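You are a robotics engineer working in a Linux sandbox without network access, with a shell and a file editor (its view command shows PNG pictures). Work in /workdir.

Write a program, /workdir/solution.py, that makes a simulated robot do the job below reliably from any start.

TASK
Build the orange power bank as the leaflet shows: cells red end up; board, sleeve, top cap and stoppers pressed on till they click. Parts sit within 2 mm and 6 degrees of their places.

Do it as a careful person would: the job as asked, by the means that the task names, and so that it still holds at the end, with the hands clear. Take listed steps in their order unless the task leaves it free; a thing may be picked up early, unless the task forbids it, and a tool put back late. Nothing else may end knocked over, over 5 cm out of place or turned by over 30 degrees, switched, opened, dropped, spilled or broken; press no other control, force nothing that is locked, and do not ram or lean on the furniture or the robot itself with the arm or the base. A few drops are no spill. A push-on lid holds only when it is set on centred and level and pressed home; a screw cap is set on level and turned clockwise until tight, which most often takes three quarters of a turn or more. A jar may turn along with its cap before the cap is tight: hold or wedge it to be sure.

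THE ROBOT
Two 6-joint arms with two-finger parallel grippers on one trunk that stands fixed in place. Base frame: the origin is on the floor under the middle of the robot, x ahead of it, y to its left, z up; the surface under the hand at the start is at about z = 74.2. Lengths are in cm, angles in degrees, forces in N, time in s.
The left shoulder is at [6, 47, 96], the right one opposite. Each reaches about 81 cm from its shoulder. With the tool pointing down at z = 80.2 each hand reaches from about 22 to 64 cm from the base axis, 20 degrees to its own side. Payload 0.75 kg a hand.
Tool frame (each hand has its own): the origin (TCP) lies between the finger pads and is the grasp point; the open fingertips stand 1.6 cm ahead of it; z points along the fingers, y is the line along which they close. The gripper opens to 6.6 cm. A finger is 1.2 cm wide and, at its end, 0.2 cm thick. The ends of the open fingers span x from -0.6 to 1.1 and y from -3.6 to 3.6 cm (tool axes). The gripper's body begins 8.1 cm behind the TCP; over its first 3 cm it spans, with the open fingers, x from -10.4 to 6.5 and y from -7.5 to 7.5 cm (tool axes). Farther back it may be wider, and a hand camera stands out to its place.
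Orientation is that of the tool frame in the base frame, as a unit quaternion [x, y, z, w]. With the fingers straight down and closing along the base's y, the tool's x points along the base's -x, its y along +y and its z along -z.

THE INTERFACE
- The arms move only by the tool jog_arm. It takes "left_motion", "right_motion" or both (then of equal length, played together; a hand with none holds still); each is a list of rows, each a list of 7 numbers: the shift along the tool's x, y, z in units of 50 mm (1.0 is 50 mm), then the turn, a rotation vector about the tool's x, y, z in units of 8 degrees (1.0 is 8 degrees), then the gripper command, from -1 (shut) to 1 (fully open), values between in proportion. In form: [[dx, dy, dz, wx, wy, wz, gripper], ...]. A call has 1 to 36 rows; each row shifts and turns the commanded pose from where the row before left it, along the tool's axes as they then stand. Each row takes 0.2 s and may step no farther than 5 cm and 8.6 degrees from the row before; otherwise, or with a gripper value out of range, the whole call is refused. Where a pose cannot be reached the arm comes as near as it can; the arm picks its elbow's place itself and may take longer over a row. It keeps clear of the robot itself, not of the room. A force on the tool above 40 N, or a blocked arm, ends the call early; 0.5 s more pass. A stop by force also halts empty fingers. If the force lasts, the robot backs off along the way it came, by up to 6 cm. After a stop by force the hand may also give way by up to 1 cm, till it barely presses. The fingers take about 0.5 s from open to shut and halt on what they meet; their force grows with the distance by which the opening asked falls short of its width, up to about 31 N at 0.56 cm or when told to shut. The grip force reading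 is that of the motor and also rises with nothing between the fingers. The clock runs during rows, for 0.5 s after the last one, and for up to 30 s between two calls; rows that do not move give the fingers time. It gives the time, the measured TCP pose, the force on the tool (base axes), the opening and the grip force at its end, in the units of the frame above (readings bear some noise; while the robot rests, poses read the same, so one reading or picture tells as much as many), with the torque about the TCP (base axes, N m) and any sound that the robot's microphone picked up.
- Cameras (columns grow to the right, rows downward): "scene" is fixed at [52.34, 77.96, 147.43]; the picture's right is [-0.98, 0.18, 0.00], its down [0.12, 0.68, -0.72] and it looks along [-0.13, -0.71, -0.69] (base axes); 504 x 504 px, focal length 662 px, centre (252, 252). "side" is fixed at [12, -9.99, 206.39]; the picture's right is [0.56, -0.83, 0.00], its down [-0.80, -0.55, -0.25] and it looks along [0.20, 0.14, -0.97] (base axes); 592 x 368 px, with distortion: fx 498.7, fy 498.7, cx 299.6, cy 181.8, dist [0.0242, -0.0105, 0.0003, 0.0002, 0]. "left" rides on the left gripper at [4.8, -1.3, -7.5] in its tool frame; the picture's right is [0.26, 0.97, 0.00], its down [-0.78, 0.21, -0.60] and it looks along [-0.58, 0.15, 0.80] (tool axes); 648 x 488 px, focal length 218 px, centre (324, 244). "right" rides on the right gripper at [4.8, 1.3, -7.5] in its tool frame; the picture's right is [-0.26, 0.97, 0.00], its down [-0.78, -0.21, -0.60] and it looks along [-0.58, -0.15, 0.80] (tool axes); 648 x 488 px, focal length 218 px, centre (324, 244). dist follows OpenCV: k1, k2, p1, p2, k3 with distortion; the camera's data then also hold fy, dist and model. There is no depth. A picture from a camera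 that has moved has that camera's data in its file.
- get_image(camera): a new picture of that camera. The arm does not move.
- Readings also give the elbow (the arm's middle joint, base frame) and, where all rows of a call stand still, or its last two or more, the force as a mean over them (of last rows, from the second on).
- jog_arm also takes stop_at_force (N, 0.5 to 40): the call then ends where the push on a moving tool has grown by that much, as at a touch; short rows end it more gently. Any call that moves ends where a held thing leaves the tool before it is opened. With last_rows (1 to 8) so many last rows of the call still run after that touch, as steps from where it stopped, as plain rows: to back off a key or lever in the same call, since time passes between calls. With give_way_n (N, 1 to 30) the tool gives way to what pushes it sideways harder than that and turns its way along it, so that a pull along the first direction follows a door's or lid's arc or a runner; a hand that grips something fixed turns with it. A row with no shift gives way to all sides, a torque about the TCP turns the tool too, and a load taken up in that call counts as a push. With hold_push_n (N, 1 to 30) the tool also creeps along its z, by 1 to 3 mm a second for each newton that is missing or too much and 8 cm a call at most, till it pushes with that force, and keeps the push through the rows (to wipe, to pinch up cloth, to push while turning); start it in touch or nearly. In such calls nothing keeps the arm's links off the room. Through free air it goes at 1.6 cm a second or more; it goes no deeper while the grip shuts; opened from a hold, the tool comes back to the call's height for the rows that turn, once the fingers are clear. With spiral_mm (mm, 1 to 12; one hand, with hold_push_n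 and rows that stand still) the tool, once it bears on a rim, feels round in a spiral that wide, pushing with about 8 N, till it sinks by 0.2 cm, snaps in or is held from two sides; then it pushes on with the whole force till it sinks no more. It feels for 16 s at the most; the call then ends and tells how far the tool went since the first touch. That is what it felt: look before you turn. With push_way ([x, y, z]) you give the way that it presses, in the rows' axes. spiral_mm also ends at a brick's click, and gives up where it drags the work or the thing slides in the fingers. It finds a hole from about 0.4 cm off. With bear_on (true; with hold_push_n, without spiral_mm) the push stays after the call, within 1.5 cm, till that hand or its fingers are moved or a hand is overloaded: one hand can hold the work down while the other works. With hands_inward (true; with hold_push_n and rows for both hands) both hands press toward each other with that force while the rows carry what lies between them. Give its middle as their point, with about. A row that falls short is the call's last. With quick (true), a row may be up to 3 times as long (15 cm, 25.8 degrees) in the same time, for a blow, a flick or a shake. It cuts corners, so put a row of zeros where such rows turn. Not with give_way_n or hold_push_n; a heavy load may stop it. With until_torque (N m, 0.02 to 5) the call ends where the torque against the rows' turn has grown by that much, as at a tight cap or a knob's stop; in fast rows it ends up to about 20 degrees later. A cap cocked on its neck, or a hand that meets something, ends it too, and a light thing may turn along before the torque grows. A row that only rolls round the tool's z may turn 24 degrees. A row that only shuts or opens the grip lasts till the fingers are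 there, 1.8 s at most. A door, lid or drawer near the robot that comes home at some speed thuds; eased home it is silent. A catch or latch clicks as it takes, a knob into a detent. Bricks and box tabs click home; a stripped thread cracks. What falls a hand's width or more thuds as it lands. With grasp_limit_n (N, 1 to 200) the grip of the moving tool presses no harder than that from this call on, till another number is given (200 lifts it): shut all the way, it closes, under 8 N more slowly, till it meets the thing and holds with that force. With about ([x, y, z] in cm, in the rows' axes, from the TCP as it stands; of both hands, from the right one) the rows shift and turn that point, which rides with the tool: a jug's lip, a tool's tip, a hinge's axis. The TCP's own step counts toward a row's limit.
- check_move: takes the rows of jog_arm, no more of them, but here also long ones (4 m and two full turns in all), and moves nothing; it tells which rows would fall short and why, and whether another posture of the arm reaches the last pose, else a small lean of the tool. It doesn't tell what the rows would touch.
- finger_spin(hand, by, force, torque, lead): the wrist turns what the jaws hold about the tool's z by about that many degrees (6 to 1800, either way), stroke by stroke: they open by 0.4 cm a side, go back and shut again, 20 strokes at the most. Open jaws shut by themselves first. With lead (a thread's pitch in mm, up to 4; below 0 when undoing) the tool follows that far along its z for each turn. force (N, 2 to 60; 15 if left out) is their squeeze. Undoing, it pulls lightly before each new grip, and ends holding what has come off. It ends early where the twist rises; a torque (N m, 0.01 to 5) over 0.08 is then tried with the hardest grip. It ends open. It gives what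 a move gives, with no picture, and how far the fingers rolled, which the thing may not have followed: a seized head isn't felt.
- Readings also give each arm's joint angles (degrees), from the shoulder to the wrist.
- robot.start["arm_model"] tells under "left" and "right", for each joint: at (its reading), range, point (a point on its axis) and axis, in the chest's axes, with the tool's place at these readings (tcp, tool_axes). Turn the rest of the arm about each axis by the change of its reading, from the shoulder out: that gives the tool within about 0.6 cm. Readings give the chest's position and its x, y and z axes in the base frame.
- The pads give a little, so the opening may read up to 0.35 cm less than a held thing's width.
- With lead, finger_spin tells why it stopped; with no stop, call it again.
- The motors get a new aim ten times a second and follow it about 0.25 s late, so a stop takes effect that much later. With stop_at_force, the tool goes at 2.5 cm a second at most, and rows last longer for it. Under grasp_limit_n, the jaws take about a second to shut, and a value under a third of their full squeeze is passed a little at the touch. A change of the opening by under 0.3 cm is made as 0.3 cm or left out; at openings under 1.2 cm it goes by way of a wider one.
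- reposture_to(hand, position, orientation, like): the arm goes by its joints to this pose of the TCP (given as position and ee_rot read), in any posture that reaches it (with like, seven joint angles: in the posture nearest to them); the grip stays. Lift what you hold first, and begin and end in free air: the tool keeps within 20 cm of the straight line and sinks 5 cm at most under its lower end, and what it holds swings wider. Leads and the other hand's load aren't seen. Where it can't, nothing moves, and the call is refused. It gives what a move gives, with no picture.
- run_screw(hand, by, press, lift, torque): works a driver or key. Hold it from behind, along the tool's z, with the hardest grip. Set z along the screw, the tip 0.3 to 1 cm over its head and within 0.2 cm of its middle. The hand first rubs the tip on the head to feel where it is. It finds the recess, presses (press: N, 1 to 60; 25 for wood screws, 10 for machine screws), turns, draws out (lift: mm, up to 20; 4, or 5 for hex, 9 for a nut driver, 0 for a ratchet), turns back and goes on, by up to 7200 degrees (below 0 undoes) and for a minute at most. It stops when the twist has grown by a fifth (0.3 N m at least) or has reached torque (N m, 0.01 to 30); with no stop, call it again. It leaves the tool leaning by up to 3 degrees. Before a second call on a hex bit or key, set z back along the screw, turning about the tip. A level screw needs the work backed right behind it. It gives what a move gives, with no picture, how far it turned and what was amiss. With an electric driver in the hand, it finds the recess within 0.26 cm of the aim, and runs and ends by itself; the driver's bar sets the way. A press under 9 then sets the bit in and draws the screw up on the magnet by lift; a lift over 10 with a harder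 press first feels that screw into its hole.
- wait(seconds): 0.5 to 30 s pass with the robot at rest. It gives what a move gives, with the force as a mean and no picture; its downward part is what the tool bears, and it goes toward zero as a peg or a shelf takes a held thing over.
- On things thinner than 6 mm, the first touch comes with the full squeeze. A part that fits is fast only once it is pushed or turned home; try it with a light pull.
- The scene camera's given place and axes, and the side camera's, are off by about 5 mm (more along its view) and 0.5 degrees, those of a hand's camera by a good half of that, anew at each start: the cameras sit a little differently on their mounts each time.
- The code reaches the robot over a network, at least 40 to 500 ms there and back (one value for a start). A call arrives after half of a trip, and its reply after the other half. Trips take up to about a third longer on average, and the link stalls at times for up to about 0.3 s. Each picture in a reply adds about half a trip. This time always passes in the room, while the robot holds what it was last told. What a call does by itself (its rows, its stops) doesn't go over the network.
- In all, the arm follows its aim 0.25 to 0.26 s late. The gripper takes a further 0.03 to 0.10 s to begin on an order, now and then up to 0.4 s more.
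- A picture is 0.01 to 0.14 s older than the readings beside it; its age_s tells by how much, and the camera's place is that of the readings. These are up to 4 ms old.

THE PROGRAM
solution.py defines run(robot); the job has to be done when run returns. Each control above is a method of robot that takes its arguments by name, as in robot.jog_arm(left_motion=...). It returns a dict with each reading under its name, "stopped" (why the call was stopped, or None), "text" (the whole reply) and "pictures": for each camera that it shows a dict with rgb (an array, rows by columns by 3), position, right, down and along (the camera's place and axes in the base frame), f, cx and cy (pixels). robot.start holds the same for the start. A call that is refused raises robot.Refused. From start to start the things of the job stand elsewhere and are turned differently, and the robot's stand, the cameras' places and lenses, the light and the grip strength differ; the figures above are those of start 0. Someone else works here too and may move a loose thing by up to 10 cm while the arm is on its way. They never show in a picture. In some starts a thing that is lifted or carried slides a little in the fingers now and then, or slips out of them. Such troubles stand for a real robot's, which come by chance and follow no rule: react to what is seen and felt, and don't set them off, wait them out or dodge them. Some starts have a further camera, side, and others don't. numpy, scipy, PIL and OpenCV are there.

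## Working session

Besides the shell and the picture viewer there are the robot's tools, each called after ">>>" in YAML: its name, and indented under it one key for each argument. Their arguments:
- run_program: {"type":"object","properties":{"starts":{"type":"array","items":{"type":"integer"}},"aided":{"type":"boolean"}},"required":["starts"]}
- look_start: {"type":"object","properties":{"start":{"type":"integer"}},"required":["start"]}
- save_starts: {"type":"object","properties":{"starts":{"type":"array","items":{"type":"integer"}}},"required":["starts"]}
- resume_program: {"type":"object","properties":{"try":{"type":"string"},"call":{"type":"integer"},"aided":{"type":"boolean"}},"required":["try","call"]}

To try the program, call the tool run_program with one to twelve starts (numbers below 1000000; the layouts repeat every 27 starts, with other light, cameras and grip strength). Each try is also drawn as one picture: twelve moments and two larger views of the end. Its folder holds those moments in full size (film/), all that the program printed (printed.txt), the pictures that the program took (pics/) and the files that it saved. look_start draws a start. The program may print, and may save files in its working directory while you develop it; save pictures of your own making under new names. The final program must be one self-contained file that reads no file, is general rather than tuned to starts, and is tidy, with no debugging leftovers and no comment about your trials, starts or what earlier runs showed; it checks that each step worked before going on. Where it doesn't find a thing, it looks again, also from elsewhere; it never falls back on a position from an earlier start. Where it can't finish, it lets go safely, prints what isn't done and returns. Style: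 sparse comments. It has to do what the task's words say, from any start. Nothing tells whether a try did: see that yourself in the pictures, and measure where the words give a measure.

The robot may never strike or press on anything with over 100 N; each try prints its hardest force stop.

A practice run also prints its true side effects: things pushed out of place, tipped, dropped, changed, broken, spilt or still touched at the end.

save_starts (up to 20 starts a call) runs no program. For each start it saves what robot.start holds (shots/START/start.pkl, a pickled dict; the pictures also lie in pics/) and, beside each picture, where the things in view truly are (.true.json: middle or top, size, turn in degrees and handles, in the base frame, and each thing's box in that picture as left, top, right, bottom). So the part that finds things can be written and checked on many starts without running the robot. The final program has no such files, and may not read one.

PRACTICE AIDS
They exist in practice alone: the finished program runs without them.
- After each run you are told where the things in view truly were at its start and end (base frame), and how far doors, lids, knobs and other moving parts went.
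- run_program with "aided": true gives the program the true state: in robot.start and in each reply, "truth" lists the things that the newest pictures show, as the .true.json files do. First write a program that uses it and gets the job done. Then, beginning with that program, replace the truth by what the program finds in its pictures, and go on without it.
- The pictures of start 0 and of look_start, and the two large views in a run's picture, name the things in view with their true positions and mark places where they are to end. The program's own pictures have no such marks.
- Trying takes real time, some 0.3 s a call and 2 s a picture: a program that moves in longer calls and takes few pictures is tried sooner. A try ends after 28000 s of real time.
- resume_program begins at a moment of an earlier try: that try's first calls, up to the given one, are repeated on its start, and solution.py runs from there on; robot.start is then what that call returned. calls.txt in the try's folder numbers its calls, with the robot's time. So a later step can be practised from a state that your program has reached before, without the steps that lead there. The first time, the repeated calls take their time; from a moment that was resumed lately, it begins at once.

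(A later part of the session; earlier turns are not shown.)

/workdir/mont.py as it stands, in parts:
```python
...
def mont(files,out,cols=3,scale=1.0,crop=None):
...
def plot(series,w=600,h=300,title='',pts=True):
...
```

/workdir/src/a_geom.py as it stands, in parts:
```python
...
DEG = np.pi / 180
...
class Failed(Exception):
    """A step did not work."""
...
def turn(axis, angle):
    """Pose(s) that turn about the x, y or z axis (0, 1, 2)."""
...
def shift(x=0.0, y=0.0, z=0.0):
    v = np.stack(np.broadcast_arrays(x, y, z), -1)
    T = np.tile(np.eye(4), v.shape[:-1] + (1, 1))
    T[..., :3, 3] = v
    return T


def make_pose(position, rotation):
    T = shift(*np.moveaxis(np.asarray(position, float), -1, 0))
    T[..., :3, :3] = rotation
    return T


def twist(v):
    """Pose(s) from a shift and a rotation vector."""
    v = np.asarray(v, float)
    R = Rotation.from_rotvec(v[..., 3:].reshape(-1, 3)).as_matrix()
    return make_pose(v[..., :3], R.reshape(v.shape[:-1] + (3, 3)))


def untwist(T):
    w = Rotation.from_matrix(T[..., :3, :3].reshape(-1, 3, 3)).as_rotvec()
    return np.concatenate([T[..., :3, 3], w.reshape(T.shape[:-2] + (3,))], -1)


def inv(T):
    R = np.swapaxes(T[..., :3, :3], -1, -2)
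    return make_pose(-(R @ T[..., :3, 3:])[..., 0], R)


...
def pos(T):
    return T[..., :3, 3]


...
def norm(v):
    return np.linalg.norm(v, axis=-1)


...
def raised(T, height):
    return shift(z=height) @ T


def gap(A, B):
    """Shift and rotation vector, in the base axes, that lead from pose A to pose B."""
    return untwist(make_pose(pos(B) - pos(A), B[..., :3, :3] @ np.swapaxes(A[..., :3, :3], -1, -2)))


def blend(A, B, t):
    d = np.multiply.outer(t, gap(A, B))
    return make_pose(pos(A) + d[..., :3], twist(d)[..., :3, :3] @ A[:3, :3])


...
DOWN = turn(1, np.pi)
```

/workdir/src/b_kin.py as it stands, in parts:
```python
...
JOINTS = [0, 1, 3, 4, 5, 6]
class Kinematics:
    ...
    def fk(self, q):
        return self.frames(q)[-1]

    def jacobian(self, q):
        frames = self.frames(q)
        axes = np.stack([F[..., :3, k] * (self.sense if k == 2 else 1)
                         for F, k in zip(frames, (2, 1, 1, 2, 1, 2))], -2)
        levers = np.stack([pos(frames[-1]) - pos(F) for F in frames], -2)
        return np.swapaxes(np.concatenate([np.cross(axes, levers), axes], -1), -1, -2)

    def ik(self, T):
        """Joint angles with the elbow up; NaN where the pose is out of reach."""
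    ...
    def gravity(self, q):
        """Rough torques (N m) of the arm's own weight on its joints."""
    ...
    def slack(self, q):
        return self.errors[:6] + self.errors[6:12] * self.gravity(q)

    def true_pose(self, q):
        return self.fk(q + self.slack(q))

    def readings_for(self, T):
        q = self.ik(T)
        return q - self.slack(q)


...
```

View /workdir/v/a.png

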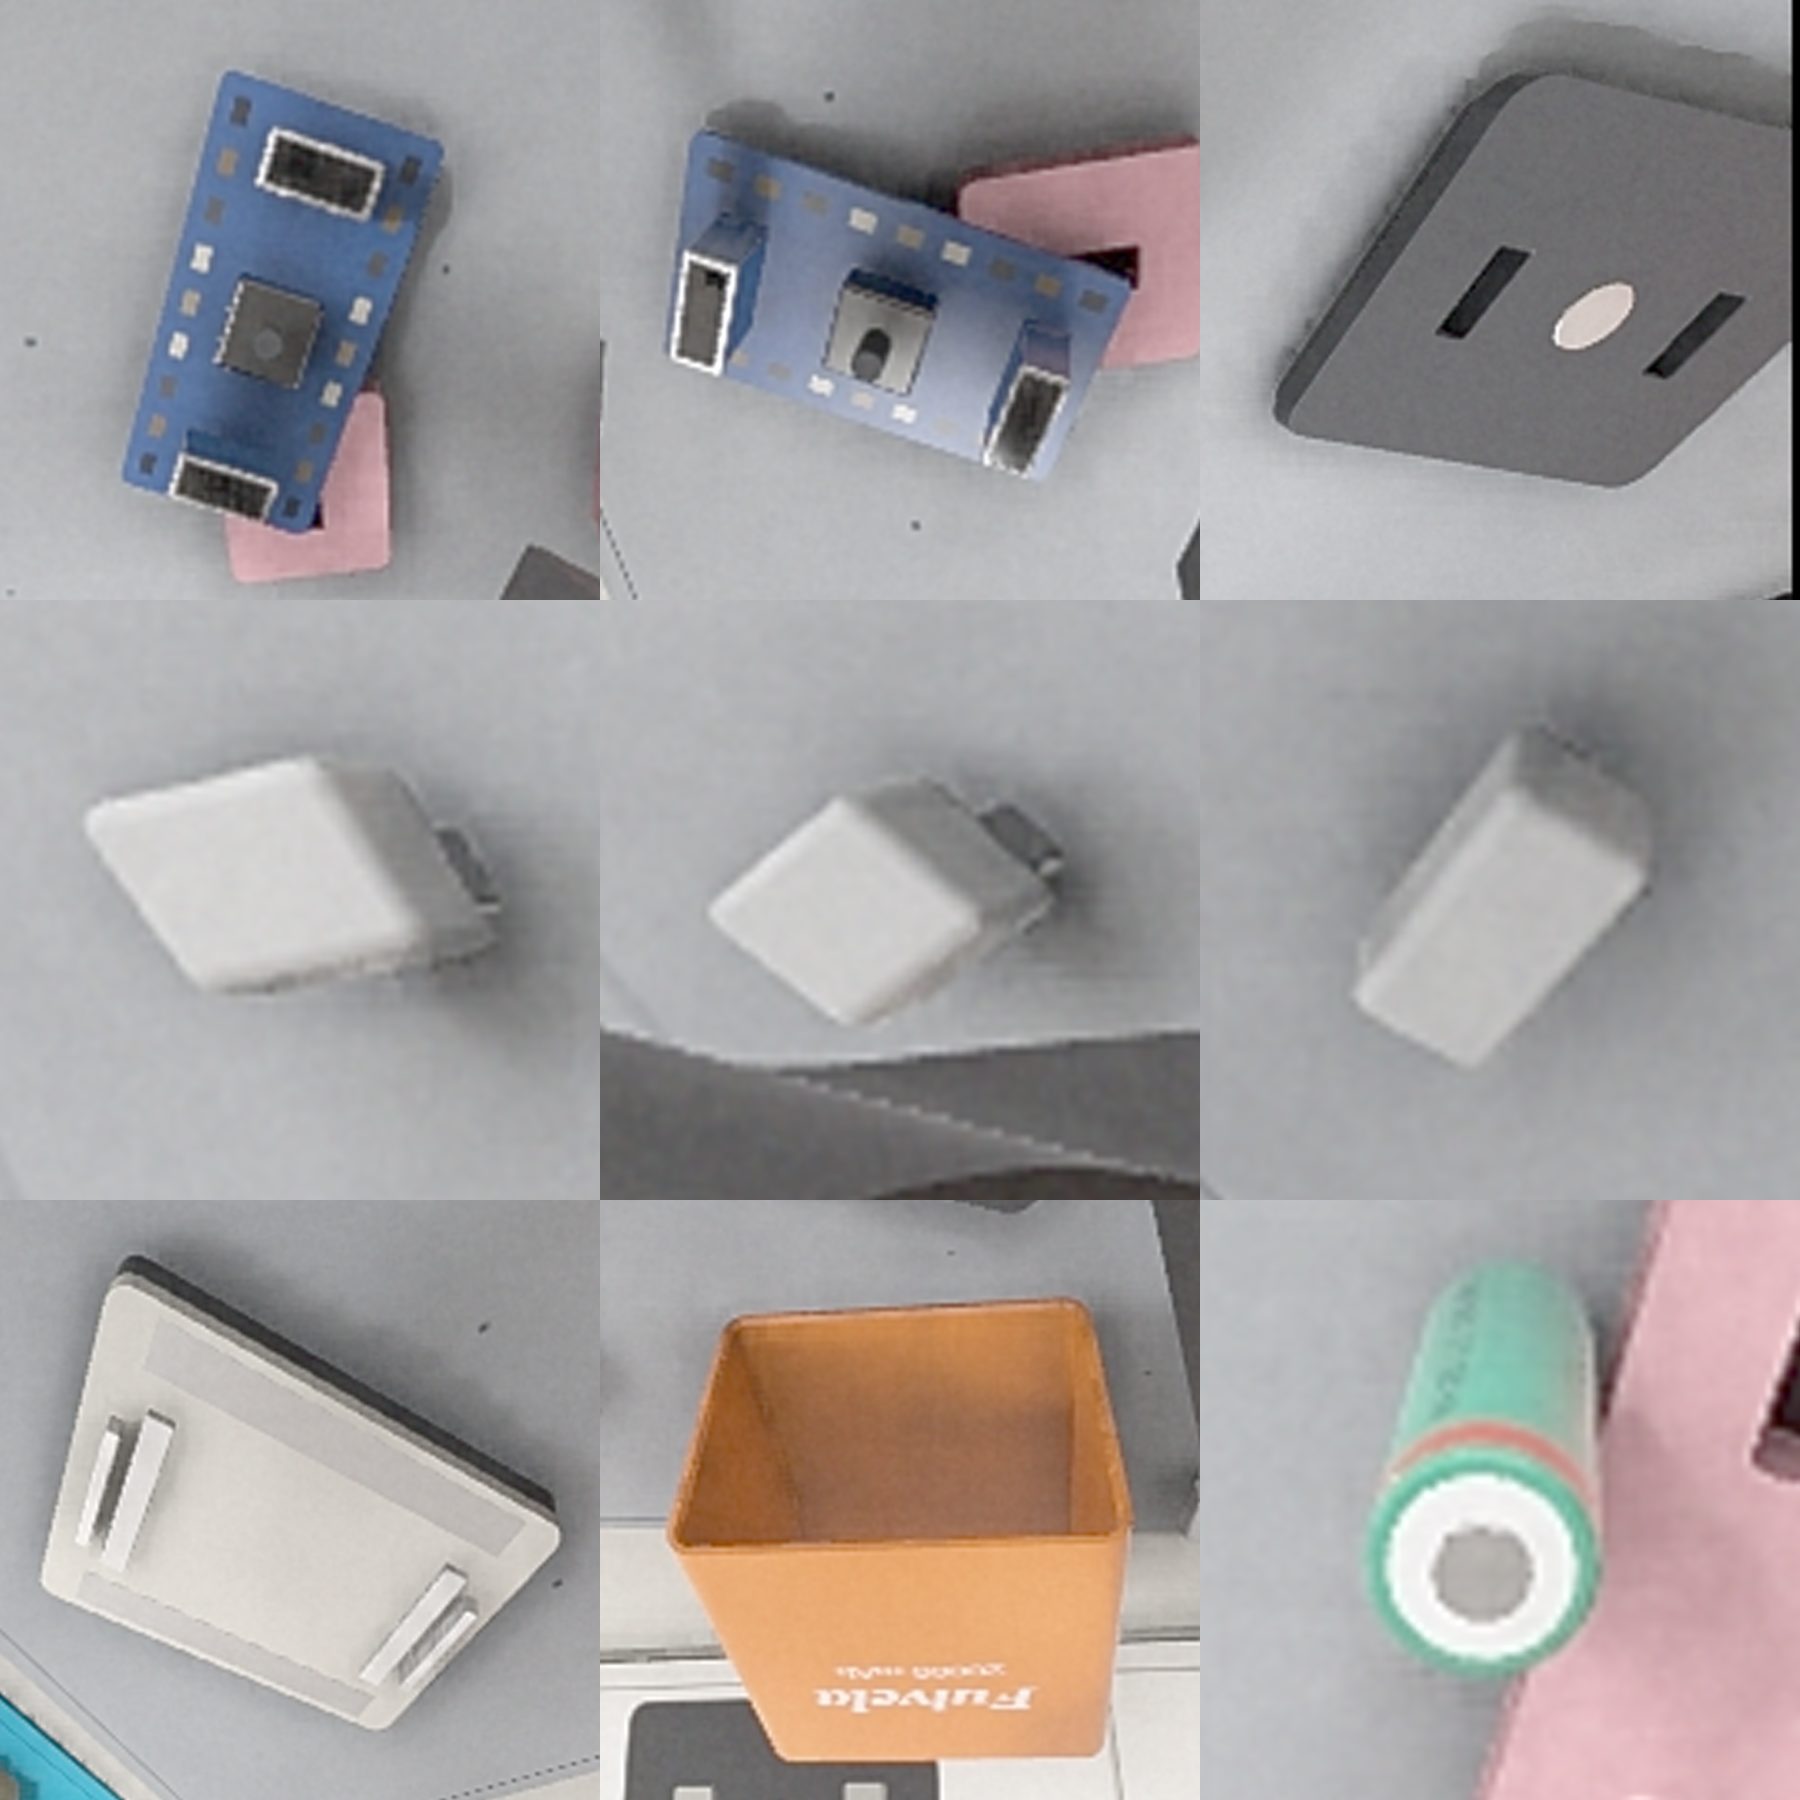

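```bash
cd /workdir; cat > src/c_arm.py <<'EOF'
from b_kin import *  #DEV


# ---------------------------------------------------------------- one arm and its gripper

ROW_UNITS = np.array([5, 5, 5, 8 * DEG, 8 * DEG, 8 * DEG])
WIDE = 6.6


class Arm(Kinematics):
    """Moves one hand to true poses, making up for the friction in its joints."""

    def __init__(self, robot, side):
        super().__init__(robot.start, side)
        self.robot, self.side = robot, side
        self.grip = WIDE
        self.sounds = []
        self.note(robot.start)
        self.aim = self.fk(self.q)
        self.way = np.zeros(6)
        self.bias = np.zeros((2, 6))
        self.rebase()

    def note(self, reply):
        side = self.side
        q = np.array(reply[side + "_joint angles"])[JOINTS] * DEG
        read = make_pose(reply[side + "_position"], Rotation.from_quat(reply[side + "_ee_rot"]).as_matrix())
        trust = 1 / np.array([0.02] * 3 + [0.05 * DEG] * 3 + [0.035 * DEG] * 6)
        A = np.vstack([self.jacobian(q), np.eye(6)]) * trust[:, None]
        self.q = q + np.linalg.lstsq(A, np.r_[gap(self.fk(q), read), np.zeros(6)] * trust, rcond=None)[0]
        self.opening = reply[side + "_opening"]
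        self.force = np.array(reply.get(side + "_mean force", reply[side + "_force"]))
        self.stopped = reply["stopped"]
        self.sounds += [line for line in reply["text"].splitlines() if "click" in line]
        self.reply = reply  #DBG

    @property
    def pose(self):
        return self.true_pose(self.q)

    def lag(self, q, way):
        """How far the order has to lead each joint when it moves that way."""
        band = np.array([0.10, 0.20, 0.50, 0.15, 0.20, 0.12]) * DEG + 0 * q
        load = np.abs(self.gravity(q)[..., 1]) * 0.09 * DEG
        band[..., 1] += load
        lag = band * way + np.where(way > 0, self.bias[1], self.bias[0]) * np.abs(way)
        lag[..., 1] -= load
        return lag + self.bias.mean(0) * (1 - np.abs(way))

    def rebase(self):
        self.bias += self.ik(self.aim) - self.q - self.lag(self.q, self.way)

    def send(self, orders, rest=0, **options):
        """Plays joint orders as rows. Tells whether all of them ran."""
        rows = []
        for goal in self.fk(orders):
            size = np.abs(gap(self.aim, goal))
            count = int(max(norm(size[:3]) / 4.8, norm(size[3:]) / (8.4 * DEG))) + 1
            for T in blend(self.aim, goal, np.arange(1, count + 1) / count):
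                rows.append(np.round(untwist(inv(self.aim) @ T) / ROW_UNITS, 3))
                self.aim = self.aim @ twist(rows[-1] * ROW_UNITS)
        rows = [[*map(float, row), 2 * self.grip / WIDE - 1] for row in rows + [np.zeros(6)] * rest]
        for first in range(0, len(rows), 36):
            self.note(self.robot.jog_arm(**{self.side + "_motion": rows[first:first + 36]}, **options))
            if self.stopped:
                self.aim = self.fk(self.q)
                self.way *= 0
                self.rebase()
                return False
        return True

    def follow(self, path, learn=0.6, **options):
        """Leads the joints along a path of readings."""
        orders, last = [], self.q
        for q in path:
            self.way = np.clip(self.way + (q - last) / (0.03 * DEG), -1, 1)
            orders.append(q + self.lag(q, self.way))
            last = q
        before = self.q
        if not self.send(np.array(orders), **options):
            return False
        miss = np.where(np.abs(last - before) > 0.02 * DEG, last - self.q, 0)
        miss = learn * np.clip(miss, -0.8 * DEG, 0.8 * DEG)
        self.bias += miss * np.where([self.way < 0, self.way > 0], 1, 0.5)
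        return True

    def line(self, goal, step=2.0, **options):
        """Moves the tool straight to a pose."""
        d = gap(self.pose, goal)
        count = int(max(norm(d[:3]) / step, norm(d[3:]) / (step * 3.5 * DEG))) + 1
        t = np.arange(1, count + 1) / count
        path = self.readings_for(blend(self.pose, goal, np.r_[min(0.2 / count, 0.05), t] if count > 1 else t))
        if not np.isfinite(path).all():
            raise Failed("the way is out of reach")
        return self.follow(path, **options)

    def correction(self, goal, point, tolerance):
        """The error at a point of the tool, in tolerances, and a step by as few joints as will undo it."""
        now, wanted = self.pose @ shift(*point), goal @ shift(*point)
        J = self.jacobian(self.q + self.slack(self.q))
        J[:3] += np.cross(J[3:].T, pos(now) - pos(self.pose)).T
        error, J = gap(now, wanted) / tolerance, J / tolerance[:, None]
        best, least = np.zeros(6), np.inf
        for use in itertools.product((False, True), repeat=6):
            use, step = np.array(use), np.zeros(6)
            step[use] = np.linalg.lstsq(J[:, use], error, rcond=None)[0]
            cost = np.sum((error - J @ step) ** 2) + np.sum((J[:, use] * JOINT_JUMP[use]) ** 2)
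            if use.any() and cost < least:
                best, least = step, cost
        return error, best

    def settle(self, goal, point=(0, 0, 0), across=0.04, up=0.1, angle=0.5, tries=10, learn=0.7):
        """Corrects the pose until a point of the tool is where it is wanted."""
        tolerance = np.array([across, across, up] + [angle * DEG] * 3)
        for attempt in range(tries + 1):
            error, step = self.correction(goal, point, tolerance)
            if max(norm(error[:2]), np.abs(error[2:]).max()) < 1:
                self.took = attempt  #DBG
                return True
            if attempt < tries:
                self.follow([self.q + step], learn)
        self.took = tries + 1  #DBG
        return False

    def set_grip(self, opening, **options):
        self.grip = float(np.clip(opening, 0, WIDE))
        self.send(np.zeros((0, 6)), rest=2, **options)


# A sticking joint breaks loose by about this much.
JOINT_JUMP = np.array([0.08, 0.13, 0.13, 0.07, 0.07, 0.07]) * DEG
EOF
cat > solution.py <<'EOF'
import sys; sys.path.insert(0,'/workdir/dev')
from raw import *
from c_arm import *
def run(robot):
    t0=time.time()
    L=Arm(robot,'left');R=Arm(robot,'right')
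    R.line(shift(20,-25,108)@DOWN,4)
    log=[];f0=L.follow
    def follow(path,*a,**k):
        b=L.q;r=f0(path,*a,**k);log.append((b,np.array(path[-1]),L.q,L.ik(L.aim),L.way.copy(),len(path)));return r
    L.follow=follow
    rng=np.random.default_rng(1)
    for k in range(10):
        T=shift(rng.uniform(28,44),rng.uniform(12,34),86)@turn(2,rng.uniform(-90,30)*DEG)@DOWN
        L.line(raised(T,4),3);e0=gap(L.pose,raised(T,4));L.line(T,1);e1=gap(L.pose,T)
        L.settle(T,(0,0,6),.035);n=[L.took];es=[]
        for d in (.3,.6,.9):
            L.line(raised(T,-d));es.append(gap(L.pose@shift(0,0,6),raised(T,-d)@shift(0,0,6))[:3]);L.settle(raised(T,-d),(0,0,6),.035);n.append(L.took)
        print(pos(T),e0[:3],e1[:3],n,np.array(es).ravel(),L.force,flush=True)
    print(L.bias/DEG,t0,time.time())
    pickle.dump(log,open('log.pkl','wb'))
EOF
```

```text
(no output)
```

>>> run_program:
  starts: [0,8,13]
  aided: true

```text
start 0: the program ran to its end; ended at 416 s after 364 calls; force stops 0; side effects: none; picture: runs/011_start0/film.png
truly, at the start (base frame, cm): cell carrier middle [31.9, -4.6, 75.4], turned 33.0 degrees; lithium cell middle [55.4, 36.9, 77.4], turned 174.0 degrees; lithium cell middle [55.4, 26.2, 77.4], turned 161.0 degrees; lithium cell middle [55.2, 20.1, 77.4], turned 93.0 degrees; lithium cell middle [46.3, 39.5, 77.4], turned 140.0 degrees; lithium cell middle [30.8, 27.9, 77.4], turned 52.0 degrees; lithium cell middle [42.0, 20.9, 77.4], turned -39.0 degrees; contact frame middle [50.4, -1.7, 74.8], turned -148.0 degrees; charger board middle [28.3, 10.7, 75.5], turned -25.0 degrees; case sleeve middle [54.3, 9.3, 76.8], turned 95.0 degrees; top cap middle [42.5, 9.8, 74.7], turned 162.0 degrees; dust stopper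 middle [41.7, -3.8, 74.8], turned 25.0 degrees; dust stopper middle [56.0, 16.1, 74.8], turned -92.0 degrees; upper cover middle [28.5, -14.0, 74.7], turned -90.0 degrees; back shell middle [45.5, -14.5, 75.1], turned -90.0 degrees; flex cable middle [40.0, -24.0, 74.8], turned -90.0 degrees
truly, at the end (base frame, cm): cell carrier middle [31.9, -4.6, 75.4], turned 33.0 degrees; lithium cell middle [55.4, 36.9, 77.4], turned 174.0 degrees; lithium cell middle [55.4, 26.2, 77.4], turned 161.0 degrees; lithium cell middle [55.2, 20.1, 77.4], turned 93.0 degrees; lithium cell middle [46.3, 39.5, 77.4], turned 140.0 degrees; lithium cell middle [30.8, 27.9, 77.4], turned 52.0 degrees; lithium cell middle [42.0, 20.9, 77.4], turned -39.0 degrees; contact frame middle [50.4, -1.7, 74.8], turned -148.0 degrees; charger board middle [28.3, 10.7, 75.5], turned -25.0 degrees; case sleeve middle [54.3, 9.3, 76.8], turned 95.0 degrees; top cap middle [42.5, 9.8, 74.7], turned 162.0 degrees; dust stopper middle [41.7, -3.8, 74.8], turned 25.0 degrees; dust stopper middle [56.0, 16.1, 74.8], turned -92.0 degrees; upper cover middle [28.5, -14.0, 74.7], turned -90.0 degrees; lower cover middle [28.5, -24.0, 74.7], turned -90.0 degrees; back shell middle [45.5, -14.5, 75.1], turned -90.0 degrees
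[36.19 32.91 86.  ] [0.18 0.31 0.17] [-0.03  0.03 -0.04] [11, 11, 11, 5] [ 0.05 -0.1   0.01  0.16 -0.01  0.04 -0.02  0.03 -0.08] [-6.3  2.  -0.4]
[43.18 18.86 86.  ] [-0.13 -0.11  0.13] [-0.08  0.    0.07] [11, 11, 11, 11] [ 0.05 -0.04  0.17  0.13 -0.21  0.12 -0.07  0.17 -0.11] [ 7.8 -5.6 -1.5]
[41.24 21.   86.  ] [0.03 0.05 0.11] [ 0.03 -0.08  0.06] [4, 11, 1, 11] [-0.13  0.2  -0.07 -0.13 -0.11 -0.1  -0.01  0.1  -0.09] [ 8.3 -6.2 -2.7]
[28.44 28.58 86.  ] [-0.08  0.18 -0.11] [-0.12  0.05  0.03] [11, 11, 11, 11] [-0.16  0.05 -0.09 -0.01  0.09 -0.04  0.16 -0.11  0.02] [ 2.2 -1.4 -2. ]
[33.28 29.35 86.  ] [-0.02 -0.11  0.03] [-0.01 -0.06  0.06] [11, 0, 2, 8] [ 0.02 -0.01 -0.08 -0.09  0.06 -0.06  0.07 -0.06  0.14] [ 4.5 -2.9 -3.6]
[35.26 14.95 86.  ] [ 0.04 -0.18 -0.04] [-0.18 -0.02 -0.08] [11, 4, 11, 11] [ 0.05 -0.07  0.08  0.08  0.01  0.04  0.01 -0.1  -0.07] [-5.5  5.   0.1]
[31.26 17.77 86.  ] [-0.06 -0.03 -0.05] [ 0.03 -0.09  0.08] [11, 11, 3, 11] [ 0.07  0.09  0.03  0.03 -0.04 -0.01 -0.1  -0.03  0.01] [-4.7  5.1  1.2]
[32.49 22.67 86.  ] [ 0.06 -0.06  0.13] [-0.04  0.04 -0.03] [2, 7, 2, 4] [ 0.07  0.11 -0.   -0.08  0.02 -0.05 -0.02  0.06 -0.01] [ 6.1 -3.6 -2.9]
[43.39 27.95 86.  ] [ 0.04 -0.06  0.03] [ 0.06 -0.01 -0.03] [7, 11, 10, 11] [-0.07 -0.03  0.02 -0.02 -0.03  0.03 -0.07  0.    0.01] [-7.1  3.1 -0.4]
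[32.43 15.53 86.  ] [-0.16 -0.09 -0.06] [-0.03 -0.07  0.08] [11, 9, 5, 11] [-0.21 -0.03 -0.03  0.02 -0.1   0.08  0.01  0.06  0.06] [-4.2  6.1  0.4]
[[-0.08 -0.08  0.09  0.02 -0.28 -0.18]
 [ 0.15 -0.03  0.16  0.25 -0.23  0.01]] 1798668683.1238554 1798668955.4299572

start 8: the program ran to its end; ended at 312 s after 361 calls; force stops 0; side effects: none; picture: runs/011_start8/film.png
truly, at the start (base frame, cm): cell carrier middle [50.4, 9.6, 75.4], turned -52.0 degrees; lithium cell middle [58.8, 39.6, 77.4], turned -142.0 degrees; lithium cell middle [60.2, 33.9, 77.4], turned 102.0 degrees; lithium cell middle [58.5, 22.7, 77.4], turned -37.0 degrees; lithium cell middle [50.6, 40.2, 77.4], turned -23.0 degrees; lithium cell middle [43.0, 32.2, 77.4], turned 161.0 degrees; lithium cell middle [38.7, 16.2, 77.4], turned 135.0 degrees; contact frame middle [39.6, 8.7, 74.8], turned -117.0 degrees; charger board middle [36.3, 0.1, 75.7], turned -99.0 degrees; case sleeve middle [52.7, -2.3, 76.8], turned -55.0 degrees; top cap middle [35.7, 37.3, 74.7], turned 149.0 degrees; dust stopper middle [29.2, 24.6, 74.8], turned 90.0 degrees; dust stopper middle [58.1, 6.2, 74.8], turned -167.0 degrees; upper cover middle [33.5, -14.0, 74.7], turned -90.0 degrees; lower cover middle [33.5, -24.0, 74.7], turned -90.0 degrees; back shell middle [50.5, -14.5, 75.1], turned -90.0 degrees
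truly, at the end (base frame, cm): cell carrier middle [50.4, 9.6, 75.4], turned -52.0 degrees; lithium cell middle [58.8, 39.6, 77.4], turned -142.0 degrees; lithium cell middle [60.2, 33.9, 77.4], turned 102.0 degrees; lithium cell middle [58.5, 22.7, 77.4], turned -37.0 degrees; lithium cell middle [50.6, 40.2, 77.4], turned -23.0 degrees; lithium cell middle [43.0, 32.2, 77.4], turned 161.0 degrees; lithium cell middle [38.7, 16.2, 77.4], turned 135.0 degrees; contact frame middle [39.6, 8.7, 74.8], turned -117.0 degrees; charger board middle [36.3, 0.1, 75.7], turned -99.0 degrees; case sleeve middle [52.7, -2.3, 76.8], turned -55.0 degrees; top cap middle [35.7, 37.3, 74.7], turned 149.0 degrees; dust stopper middle [29.2, 24.6, 74.8], turned 90.0 degrees; dust stopper middle [58.1, 6.2, 74.8], turned -167.0 degrees; upper cover middle [33.5, -14.0, 74.7], turned -90.0 degrees; lower cover middle [33.5, -24.0, 74.7], turned -90.0 degrees; camera window middle [33.0, -31.0, 75.1], turned -90.0 degrees
[36.19 32.91 86.  ] [0.1  0.05 0.11] [ 0.1  -0.04  0.02] [11, 11, 11, 11] [-0.14  0.1   0.04 -0.03  0.01 -0.06 -0.09  0.12  0.11] [ 6.3 -2.7 -1.7]
[43.18 18.86 86.  ] [ 0.06  0.09 -0.08] [ 0.06 -0.14  0.07] [11, 11, 11, 1] [-0.14  0.01 -0.   -0.04 -0.06 -0.06  0.04 -0.15  0.24] [ 1.5 -1.6 -3.7]
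[41.24 21.   86.  ] [-0.06  0.04 -0.01] [ 0.16 -0.07 -0.04] [11, 11, 2, 11] [ 0.05 -0.09  0.1   0.04  0.13 -0.21  0.01  0.16 -0.03] [-4.4  2.6  1.3]
[28.44 28.58 86.  ] [-0.19  0.19 -0.03] [-0.14  0.   -0.02] [11, 1, 11, 0] [ 0.18 -0.06  0.06 -0.02  0.1   0.04 -0.    0.02 -0.1 ] [-3.9  3.9 -0.2]
[33.28 29.35 86.  ] [0.11 0.01 0.08] [ 0.   -0.    0.06] [11, 11, 11, 11] [-0.05 -0.05 -0.05 -0.03 -0.05  0.06 -0.18  0.14 -0.08] [-3.7  2.6  0. ]
[35.26 14.95 86.  ] [ 0.1  -0.08  0.12] [ 0.   -0.03  0.  ] [2, 11, 5, 11] [-0.13  0.1  -0.03 -0.   -0.19  0.11  0.04  0.05 -0.01] [-4.9  5.4 -0.2]
[31.26 17.77 86.  ] [-0.01 -0.07  0.03] [0.05 0.08 0.11] [11, 8, 11, 11] [-0.1   0.15 -0.18  0.02 -0.14  0.11 -0.07  0.15 -0.19] [ 5.5 -5.5 -2. ]
[32.49 22.67 86.  ] [ 0.28 -0.24  0.12] [-0.13 -0.04  0.04] [11, 11, 11, 1] [-0.19  0.08 -0.1   0.15 -0.05  0.02 -0.02  0.03 -0.03] [-3.8  4.2 -0.2]
[43.39 27.95 86.  ] [-0.01 -0.23  0.11] [ 0.08 -0.05  0.08] [11, 3, 10, 3] [-0.02  0.08 -0.06  0.07 -0.05  0.12  0.06  0.07  0.03] [-6.7  2.4  0.1]
[32.43 15.53 86.  ] [-0.03  0.07  0.03] [-0.15 -0.08 -0.04] [11, 11, 3, 1] [-0.11  0.06  0.09 -0.19  0.1  -0.09 -0.05 -0.06 -0.09] [ 0.1 -1.1  2.1]
[[ 0.17 -0.12  0.21  0.04 -0.19 -0.12]
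 [ 0.28 -0.05  0.07  0.16  0.05  0.2 ]] 1798668683.2693048 1798668893.031813

start 13: the program ran to its end; ended at 439 s after 356 calls; force stops 0; side effects: none; picture: runs/011_start13/film.png
truly, at the start (base frame, cm): cell carrier middle [50.1, 12.2, 75.4], turned 14.0 degrees; lithium cell middle [47.0, 34.5, 77.4], turned -90.0 degrees; lithium cell middle [57.0, 28.9, 77.4], turned 108.0 degrees; lithium cell middle [43.3, 18.7, 77.4], turned -133.0 degrees; lithium cell middle [38.0, 37.1, 77.4], turned 179.0 degrees; lithium cell middle [35.8, 32.9, 77.4], turned 71.0 degrees; lithium cell middle [37.7, 21.6, 77.4], turned 87.0 degrees; contact frame middle [42.0, -0.1, 74.8], turned -103.0 degrees; charger board middle [30.6, -2.7, 75.4], turned -50.0 degrees; case sleeve middle [58.1, -2.3, 76.8], turned 61.0 degrees; top cap middle [29.0, 32.3, 74.7], turned -103.0 degrees; dust stopper middle [48.1, 2.1, 74.8], turned 65.0 degrees; dust stopper middle [43.1, 6.8, 74.8], turned -63.0 degrees; leaflet middle [72.3, 29.3, 87.3], turned -95.0 degrees; upper cover middle [28.5, -14.0, 74.7], turned -90.0 degrees; lower cover middle [28.5, -24.0, 74.7], turned -90.0 degrees
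truly, at the end (base frame, cm): cell carrier middle [50.1, 12.2, 75.4], turned 14.0 degrees; lithium cell middle [47.0, 34.5, 77.4], turned -90.0 degrees; lithium cell middle [57.0, 28.9, 77.4], turned 108.0 degrees; lithium cell middle [43.3, 18.7, 77.4], turned -133.0 degrees; lithium cell middle [38.0, 37.1, 77.4], turned 179.0 degrees; lithium cell middle [35.8, 32.9, 77.4], turned 71.0 degrees; lithium cell middle [37.7, 21.6, 77.4], turned 87.0 degrees; contact frame middle [42.0, -0.1, 74.8], turned -103.0 degrees; charger board middle [30.6, -2.7, 75.4], turned -50.0 degrees; case sleeve middle [58.1, -2.3, 76.8], turned 61.0 degrees; top cap middle [29.0, 32.3, 74.7], turned -103.0 degrees; dust stopper middle [48.1, 2.1, 74.8], turned 65.0 degrees; dust stopper middle [43.1, 6.8, 74.8], turned -63.0 degrees; upper cover middle [28.5, -14.0, 74.7], turned -90.0 degrees; lower cover middle [28.5, -24.0, 74.7], turned -90.0 degrees; back shell middle [45.5, -14.5, 75.1], turned -90.0 degrees
[36.19 32.91 86.  ] [ 0.07 -0.06  0.14] [ 0.09 -0.06  0.08] [4, 11, 9, 4] [-0.12  0.1   0.03  0.17 -0.06  0.01  0.13  0.09  0.06] [ 7.1 -3.3 -1.6]
[43.18 18.86 86.  ] [ 0.04 -0.13  0.07] [ 0.04 -0.14  0.13] [11, 11, 2, 11] [-0.19  0.01 -0.03  0.09 -0.08 -0.02  0.06  0.1  -0.01] [ 5.2 -4.  -3.3]
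[41.24 21.   86.  ] [-0.03  0.07 -0.03] [-0.   -0.16  0.12] [11, 0, 0, 0] [-0.    0.01  0.05 -0.01  0.01  0.03 -0.02  0.02  0.02] [ 0.9 -0.6  3.4]
[28.44 28.58 86.  ] [-0.18 -0.03 -0.01] [ 0.05  0.06 -0.08] [5, 0, 2, 11] [ 0.02 -0.   -0.   -0.07  0.03 -0.02  0.05 -0.09  0.04] [ 3.6 -3.1 -1.3]
[33.28 29.35 86.  ] [0.08 0.08 0.06] [0.1  0.01 0.02] [11, 0, 11, 11] [ 0.   -0.01 -0.02 -0.06  0.05 -0.03 -0.03 -0.03  0.02] [-4.3  2.4 -0.9]
[35.26 14.95 86.  ] [0.21 0.01 0.25] [ 0.08 -0.03  0.16] [11, 11, 11, 11] [-0.15 -0.11 -0.05 -0.12 -0.03 -0.04 -0.04  0.06  0.02] [-3.3  4.   1.2]
[31.26 17.77 86.  ] [ 0.2  -0.22  0.05] [ 0.02 -0.02  0.04] [11, 11, 11, 11] [-0.05 -0.03 -0.12  0.05 -0.07  0.04 -0.11  0.18 -0.1 ] [ 4.  -5.4 -2.1]
[32.49 22.67 86.  ] [ 0.17  0.05 -0.04] [-0.06 -0.04  0.03] [11, 11, 11, 11] [-0.    0.13 -0.08  0.12 -0.07 -0.    0.03  0.05 -0.08] [ 5.6 -5.1 -2.7]
[43.39 27.95 86.  ] [-0.11  0.02 -0.05] [0.04 0.09 0.01] [11, 0, 11, 11] [ 0.01  0.01 -0.04  0.04 -0.11  0.04 -0.05  0.02 -0.07] [-6.2  2.9  0.5]
[32.43 15.53 86.  ] [-0.02  0.03  0.01] [-0.06 -0.02  0.1 ] [11, 11, 11, 9] [-0.06 -0.01 -0.09 -0.07 -0.11  0.03 -0.03  0.07 -0.06] [-2.7  5.2  0.4]
[[-0.    0.21 -0.01  0.25 -0.06 -0.41]
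 [ 0.06  0.29  0.04  0.3   0.19  0.02]] 1798668683.5354276 1798668967.851173
```

```bash
cd /workdir; cat > dev/an8.py <<'EOF'
from raw import *
log=pickle.load(open('runs/011_start0/log.pkl','rb'))
po=None
for b,w,q,o,way,n in log[2:44]:
    print(n,'want',(w-b)/DEG,'got',(q-b)/DEG,'dorder',(o-po)/DEG if po is not None else '','lag',(o-q)/DEG);po=o
EOF
python3 dev/an8.py | sed 's/  */ /g'
```

```text
1 want [ 0. 0. 0. -0.13 0. 0.16] got [ 0. 0.1 0.02 0. -0.1 0. ] dorder lag [-0.26 0.34 0.63 -0.62 -0.28 0.2 ]
1 want [ 0. 0. 0. -0.14 0. 0.16] got [-0.01 0.09 0.09 -0.01 -0.19 -0. ] dorder [ 0.01 0.11 0.02 -0.1 -0.11 0.12] lag [-0.24 0.35 0.56 -0.72 -0.2 0.33]
1 want [ 0. 0. 0. -0.11 0. 0.14] got [-0.01 0.11 0.07 -0.01 -0.21 -0. ] dorder [-0.02 0.08 0.09 -0.07 -0.19 0.09] lag [-0.24 0.33 0.59 -0.79 -0.18 0.42]
1 want [ 0. -0.36 0. -0.09 0.31 0.12] got [ 0.03 -0.27 0.32 -0.29 0.29 0.49] dorder [-0.01 -1.36 0.07 -0.05 0.59 0.08] lag [-0.28 -0.76 0.33 -0.55 0.12 0.01]
1 want [ 0. -0.3 0. 0.15 -0.39 -0.31] got [-0.01 -0.22 0.12 0.01 -0.48 -0.29] dorder [ 0.02 -0.27 0.32 0.44 -0.9 -0.57] lag [-0.25 -0.82 0.53 -0.13 -0.29 -0.27]
1 want [ 0. 0. 0. 0.15 -0.16 0. ] got [-0. -0.21 0.19 -0.01 -0.2 -0.03] dorder [ 0. 0.03 0.11 0.11 -0.18 0.02] lag [-0.25 -0.58 0.46 -0.01 -0.27 -0.22]
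1 want [ 0. 0. 0. 0.17 -0.15 0. ] got [-0.13 -0.21 0.36 0.67 -0.42 -0.68] dorder [-0.01 -0.2 0.19 0.12 -0.17 -0.04] lag [-0.13 -0.57 0.29 -0.56 -0.02 0.42]
1 want [ 0. 0. 0. -0.29 -0.22 0.4 ] got [-0.08 -0.06 0.15 -0.36 -0.17 0.02] dorder [-0.13 -0.22 0.36 -0.41 -0.29 0.08] lag [-0.18 -0.73 0.5 -0.61 -0.14 0.48]
1 want [ 0. 0. 0. 0.2 -0.26 0.21] got [ 0.02 -0.12 0.29 -0.01 -0.29 0.08] dorder [-0.08 -0.05 0.14 0.43 -0.25 0.11] lag [-0.27 -0.66 0.36 -0.17 -0.09 0.51]
1 want [ 0. 0. 0. 0.17 -0.38 0.18] got [-0.02 -0.07 0.11 -0.01 -0.2 0.73] dorder [ 0.02 -0.12 0.28 0.11 -0.39 0.13] lag [-0.23 -0.71 0.53 -0.06 -0.29 -0.09]
1 want [ 0.35 1.18 -1.36 -0.35 1.25 0.11] got [ 0.32 0.96 -1.01 -0.49 0.99 0.27] dorder [ 0.6 2.27 -2.32 -0.8 1.74 0.28] lag [ 0.05 0.6 -0.77 -0.36 0.47 -0.09]
1 want [ 0. 0. 0. 0.19 -0.18 -0.23] got [-0. 0.11 -0.27 0.61 -0.4 -0.89] dorder [-0.01 -0.09 0.14 0.48 -0.8 -0.46] lag [ 0.05 0.4 -0.36 -0.5 0.07 0.35]
1 want [ 0. 0. 0. -0.42 0.62 0.67] got [-0. 0.11 -0.23 -0.52 1.11 0.4 ] dorder [-0.01 0.11 -0.27 -0.49 0.98 0.52] lag [ 0.04 0.4 -0.4 -0.47 -0.07 0.47]
1 want [ 0. 0. 0. 0.1 -0.16 0.26] got [ 0.09 -0.01 -0.17 -0.03 -0.21 0.57] dorder [ 0. 0.11 -0.23 0.23 -0.27 0.18] lag [-0.05 0.52 -0.47 -0.2 -0.13 0.08]
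1 want [ 0. 0.23 0. 0. 0.19 -0.14] got [-0.02 0.29 -0.31 0.32 0.22 -0.06] dorder [ 0.09 0.21 -0.16 -0.04 0.42 -0.08] lag [ 0.06 0.44 -0.32 -0.56 0.07 0.05]
1 want [ 0. 0. 0. -0.31 0.45 -0.11] got [ 0.01 -0. -0.02 -0.21 -0.01 -0.04] dorder [-0.02 0.02 -0.31 -0.2 0.47 -0.09] lag [ 0.03 0.47 -0.62 -0.54 0.55 -0.01]
1 want [ 0. 0. 0. -0.11 0.49 0. ] got [-0.02 0.04 -0.06 -0.06 0.51 -0.18] dorder [ 0.02 -0.01 -0.01 -0.08 0.35 0.04] lag [ 0.06 0.42 -0.57 -0.56 0.39 0.21]
1 want [0. 0. 0. 0. 0. 0.08] got [-0. 0. -0.02 -0. -0. -0. ] dorder [-0.03 0.04 -0.06 0.02 0. -0.02] lag [ 0.04 0.46 -0.61 -0.54 0.4 0.2 ]
1 want [0. 0.16 0. 0. 0. 0.08] got [ 0. -0.02 -0.02 -0.02 -0.03 0.01] dorder [ 0. 0.16 -0.02 -0.01 -0. 0.06] lag [ 0.04 0.64 -0.61 -0.53 0.42 0.25]
1 want [0. 0.25 0. 0. 0. 0.09] got [ 0.03 0.36 -0.21 -0.09 0.32 0.16] dorder [-0. 0.2 -0.01 -0.02 -0.04 0.06] lag [ 0. 0.47 -0.41 -0.46 0.07 0.14]
1 want [0. 0. 0. 0. 0. 0.01] got [-0.01 0.01 0. -0.02 0.02 0.02] dorder [ 0.04 0.04 -0.23 -0.08 0.33 0.04] lag [ 0.05 0.5 -0.63 -0.52 0.37 0.16]
1 want [-0.06 -0.28 1.15 0.17 -1.83 -0.17] got [-0.1 -0.3 1.27 0.4 -1.72 -0.53] dorder [-0.36 -1.52 2.33 0.39 -2.2 -0.28] lag [-0.21 -0.72 0.43 -0.52 -0.11 0.4 ]
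1 want [ 0. 0. 0. -0.17 -0.32 0.28] got [-0.01 -0.08 0.05 -0.36 -0.1 0.75] dorder [-0.02 -0.01 0.05 -0.26 -0.27 0.15] lag [-0.22 -0.65 0.42 -0.43 -0.28 -0.2 ]
1 want [ 0. 0. 0. 0.19 -0.25 -0.48] got [ 0.02 -0.02 0.06 -0.02 -0.23 -0.04] dorder [-0. -0.07 0.04 0.26 -0.18 -0.2 ] lag [-0.24 -0.7 0.4 -0.15 -0.24 -0.35]
1 want [ 0. 0. 0. 0.19 -0.12 -0.41] got [-0.02 0.02 0.05 -0.01 -0.26 -0.38] dorder [ 0.02 -0.03 0.07 0.12 -0.11 -0.27] lag [-0.21 -0.74 0.43 -0.02 -0.1 -0.24]
1 want [0. 0. 0. 0.23 0. 0. ] got [-0. -0.02 0.06 -0. -0.02 -0. ] dorder [-0.02 0.02 0.05 0.17 -0.04 0.01] lag [-0.23 -0.71 0.41 0.16 -0.12 -0.24]
1 want [0. 0. 0. 0.23 0. 0. ] got [-0.1 -0.08 0.04 0.81 -0. -0.73] dorder [-0. -0.01 0.06 0.16 -0.02 0. ] lag [-0.12 -0.64 0.43 -0.49 -0.14 0.49]
1 want [ 0. 0. 0. -0.4 0. 0.45] got [ 0.02 -0.08 0.11 -0.38 -0.28 0.22] dorder [-0.1 -0.08 0.04 -0.37 0. -0.27] lag [-0.24 -0.64 0.37 -0.49 0.14 0. ]
1 want [0. 0. 0. 0. 0.1 0.23] got [-0.01 -0.13 0.15 0.17 0.09 -0.2 ] dorder [ 0.02 -0.08 0.1 0. 0.29 0.17] lag [-0.21 -0.59 0.32 -0.66 0.34 0.37]
1 want [ 0. 0. 0. -0.22 -0.17 0.45] got [-0.18 -0.08 0.02 -0.41 0. 0.6 ] dorder [-0.02 -0.13 0.16 -0.03 -0.64 0.31] lag [-0.04 -0.64 0.45 -0.29 -0.3 0.09]
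1 want [ 0. 0. 0. 0.49 -0.15 -0.53] got [-0.01 -0.02 0.07 0.13 -0.22 -0.1 ] dorder [-0.17 -0.08 0.02 0.51 -0.1 -0.67] lag [-0.21 -0.7 0.4 0.1 -0.18 -0.49]
1 want [ 0. 0. 0. 0.38 0. -0.45] got [-0.14 -0.09 0.15 0.7 -0.39 -0.7 ] dorder [-0.01 -0.02 0.08 0.27 -0.03 -0.32] lag [-0.09 -0.63 0.33 -0.33 0.18 -0.11]
1 want [ 0.46 0.99 -0.7 -0.86 0.71 0.93] got [ 0.29 0.88 -0.74 -0.52 0.79 0.21] dorder [ 0.6 2.14 -1.71 -0.86 0.83 1.11] lag [ 0.22 0.62 -0.63 -0.68 0.22 0.79]
1 want [0. 0. 0. 0. 0. 0.33] got [ 0.03 0.04 -0.05 -0.26 0.01 0.79] dorder [-0.07 -0.05 -0. 0.14 0.02 0.04] lag [ 0.12 0.54 -0.58 -0.28 0.24 0.05]
1 want [ 0. 0. 0. 0.15 0.13 -0.36] got [-0.01 0.19 -0.21 0.3 0.3 -0.58] dorder [ 0.03 0.04 -0.06 0.09 0.14 -0.53] lag [ 0.16 0.39 -0.43 -0.49 0.08 0.09]
1 want [ 0. 0. 0. -0.14 0.07 0.2 ] got [ 0.02 0.06 -0.05 -0.17 -0.03 0.27] dorder [-0. 0.19 -0.22 -0.24 0.13 0.38] lag [ 0.14 0.52 -0.6 -0.57 0.24 0.2 ]
1 want [0. 0. 0. 0. 0.14 0. ] got [ 0. 0.02 -0.06 -0.06 0.02 0.01] dorder [ 0.02 0.06 -0.04 -0.01 0.1 0.02] lag [ 0.15 0.56 -0.59 -0.51 0.32 0.21]
1 want [0. 0. 0. 0. 0.2 0. ] got [-0. 0.18 -0.14 -0.01 0.3 -0.02] dorder [-0. 0.01 -0.05 -0.07 0.16 0.01] lag [ 0.15 0.4 -0.5 -0.58 0.19 0.24]
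7 want [ 12.21 16.52 -36.91 -0.11 19.91 45.8 ] got [ 12.22 16.71 -36.96 -0.63 19.82 45.8 ] dorder [ 12.21 16.7 -37.05 -0.12 19.94 45.78] lag [ 0.15 0.38 -0.59 -0.06 0.3 0.22]
5 want [-0.01 2.89 3.16 0.52 -6.1 -0. ] got [ 0.07 3.23 2.7 0.16 -5.7 0.3 ] dorder [-0.06 2.97 4.24 0.3 -6.61 -0.05] lag [ 0.02 0.12 0.95 0.08 -0.6 -0.14]
1 want [ 0. 0. 0. 0.2 0.07 -0.15] got [ 0.18 0. 0.29 -0. -0.02 0.13] dorder [ 0.08 0.14 -0.18 0.06 0.83 -0.01] lag [-0.08 0.25 0.49 0.15 0.24 -0.28]
1 want [ 0. -0.25 0. -0.14 -0.18 0. ] got [ 0.02 -0.12 0.2 0.04 -0.22 -0.22] dorder [ 0.17 -1.77 0.29 -0.36 -0.84 0.08] lag [ 0.08 -1.4 0.58 -0.26 -0.38 0.02]
```

```bash
cd /workdir; cat > solution.py <<'EOF'
import sys; sys.path.insert(0,'/workdir/dev')
from raw import *
from c_arm import *
def run(robot):
    L=Arm(robot,'left');R=Arm(robot,'right')
    R.line(shift(20,-25,108)@DOWN,4)
    T=shift(34,26,86)@DOWN
    L.line(raised(T,4),3);L.line(T,1)
    o0=L.q+L.lag(L.q,np.zeros(6));log=[]
    for j,amp,st in ((0,.6,.06),(3,1,.1),(4,.8,.08),(5,.8,.16),(2,1.2,.12),(1,1.4,.14)):
        n=round(amp/st)
        for k in list(range(0,n))+list(range(n,-n,-1))+list(range(-n,n//2))+[0]:
            o=o0+np.eye(6)[j]*k*st*DEG;L.send(o[None]);log.append((j,o,L.q,L.force))
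    pickle.dump(log,open('log.pkl','wb'))
EOF
cat > dev/an9.py <<'EOF'
from raw import *
from mont import *
ims=[]
for j in range(6):
  for run in sys.argv[1:]:
    log=[l for l in pickle.load(open(run+'/log.pkl','rb')) if l[0]==j];O=np.array([l[1] for l in log]);Q=np.array([l[2] for l in log]);n=np.arange(len(O))
    oth=[k for k in {0:[3,5],1:[2,4],2:[1,4],3:[0,5],4:[1,2],5:[0,3]}[j]]
    ims.append(plot([(n,(O-O[0])[:,j]/DEG),(n,(Q-O[0])[:,j]/DEG)]+[(n,(Q-O[0])[:,k]/DEG) for k in oth],800,300,title='j%d others %s'%(j,oth)))
mont(ims,'v/a.png',2)
EOF
```

```text
(no output)
```

>>> run_program:
  starts: [0,13]
  aided: true

```text
start 0: the program ran to its end; ended at 276 s after 256 calls; force stops 0; side effects: none; picture: runs/012_start0/film.png
truly, at the start (base frame, cm): cell carrier middle [31.9, -4.6, 75.4], turned 33.0 degrees; lithium cell middle [55.4, 36.9, 77.4], turned 174.0 degrees; lithium cell middle [55.4, 26.2, 77.4], turned 161.0 degrees; lithium cell middle [55.2, 20.1, 77.4], turned 93.0 degrees; lithium cell middle [46.3, 39.5, 77.4], turned 140.0 degrees; lithium cell middle [30.8, 27.9, 77.4], turned 52.0 degrees; lithium cell middle [42.0, 20.9, 77.4], turned -39.0 degrees; contact frame middle [50.4, -1.7, 74.8], turned -148.0 degrees; charger board middle [28.3, 10.7, 75.5], turned -25.0 degrees; case sleeve middle [54.3, 9.3, 76.8], turned 95.0 degrees; top cap middle [42.5, 9.8, 74.7], turned 162.0 degrees; dust stopper middle [41.7, -3.8, 74.8], turned 25.0 degrees; dust stopper middle [56.0, 16.1, 74.8], turned -92.0 degrees; upper cover middle [28.5, -14.0, 74.7], turned -90.0 degrees; back shell middle [45.5, -14.5, 75.1], turned -90.0 degrees; flex cable middle [40.0, -24.0, 74.8], turned -90.0 degrees
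truly, at the end (base frame, cm): cell carrier middle [31.9, -4.6, 75.4], turned 33.0 degrees; lithium cell middle [55.4, 36.9, 77.4], turned 174.0 degrees; lithium cell middle [55.4, 26.2, 77.4], turned 161.0 degrees; lithium cell middle [55.2, 20.1, 77.4], turned 93.0 degrees; lithium cell middle [46.3, 39.5, 77.4], turned 140.0 degrees; lithium cell middle [30.8, 27.9, 77.4], turned 52.0 degrees; lithium cell middle [42.0, 20.9, 77.4], turned -39.0 degrees; contact frame middle [50.4, -1.7, 74.8], turned -148.0 degrees; charger board middle [28.3, 10.7, 75.5], turned -25.0 degrees; case sleeve middle [54.3, 9.3, 76.8], turned 95.0 degrees; top cap middle [42.5, 9.8, 74.7], turned 162.0 degrees; dust stopper middle [41.7, -3.8, 74.8], turned 25.0 degrees; dust stopper middle [56.0, 16.1, 74.8], turned -92.0 degrees; lower cover middle [28.5, -24.0, 74.7], turned -90.0 degrees; camera window middle [28.0, -31.0, 75.1], turned -90.0 degrees; speaker box middle [28.5, -37.0, 75.2], turned -90.0 degrees

start 13: the program ran to its end; ended at 297 s after 256 calls; force stops 0; side effects: none; picture: runs/012_start13/film.png
truly, at the start (base frame, cm): cell carrier middle [50.1, 12.2, 75.4], turned 14.0 degrees; lithium cell middle [47.0, 34.5, 77.4], turned -90.0 degrees; lithium cell middle [57.0, 28.9, 77.4], turned 108.0 degrees; lithium cell middle [43.3, 18.7, 77.4], turned -133.0 degrees; lithium cell middle [38.0, 37.1, 77.4], turned 179.0 degrees; lithium cell middle [35.8, 32.9, 77.4], turned 71.0 degrees; lithium cell middle [37.7, 21.6, 77.4], turned 87.0 degrees; contact frame middle [42.0, -0.1, 74.8], turned -103.0 degrees; charger board middle [30.6, -2.7, 75.4], turned -50.0 degrees; case sleeve middle [58.1, -2.3, 76.8], turned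 61.0 degrees; top cap middle [29.0, 32.3, 74.7], turned -103.0 degrees; dust stopper middle [48.1, 2.1, 74.8], turned 65.0 degrees; dust stopper middle [43.1, 6.8, 74.8], turned -63.0 degrees; leaflet middle [72.3, 29.3, 87.3], turned -95.0 degrees; upper cover middle [28.5, -14.0, 74.7], turned -90.0 degrees; lower cover middle [28.5, -24.0, 74.7], turned -90.0 degrees
truly, at the end (base frame, cm): cell carrier middle [50.1, 12.2, 75.4], turned 14.0 degrees; lithium cell middle [47.0, 34.5, 77.4], turned -90.0 degrees; lithium cell middle [57.0, 28.9, 77.4], turned 108.0 degrees; lithium cell middle [43.3, 18.7, 77.4], turned -133.0 degrees; lithium cell middle [38.0, 37.1, 77.4], turned 179.0 degrees; lithium cell middle [35.8, 32.9, 77.4], turned 71.0 degrees; lithium cell middle [37.7, 21.6, 77.4], turned 87.0 degrees; contact frame middle [42.0, -0.1, 74.8], turned -103.0 degrees; charger board middle [30.6, -2.7, 75.4], turned -50.0 degrees; case sleeve middle [58.1, -2.3, 76.8], turned 61.0 degrees; top cap middle [29.0, 32.3, 74.7], turned -103.0 degrees; dust stopper middle [48.1, 2.1, 74.8], turned 65.0 degrees; dust stopper middle [43.1, 6.8, 74.8], turned -63.0 degrees; lower cover middle [28.5, -24.0, 74.7], turned -90.0 degrees; camera window middle [28.0, -31.0, 75.1], turned -90.0 degrees; speaker box middle [28.5, -37.0, 75.2], turned -90.0 degrees
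```

```bash
cd /workdir; python3 dev/an9.py $(ls -d runs/* | tail -2)
```

```text
(no output)
```

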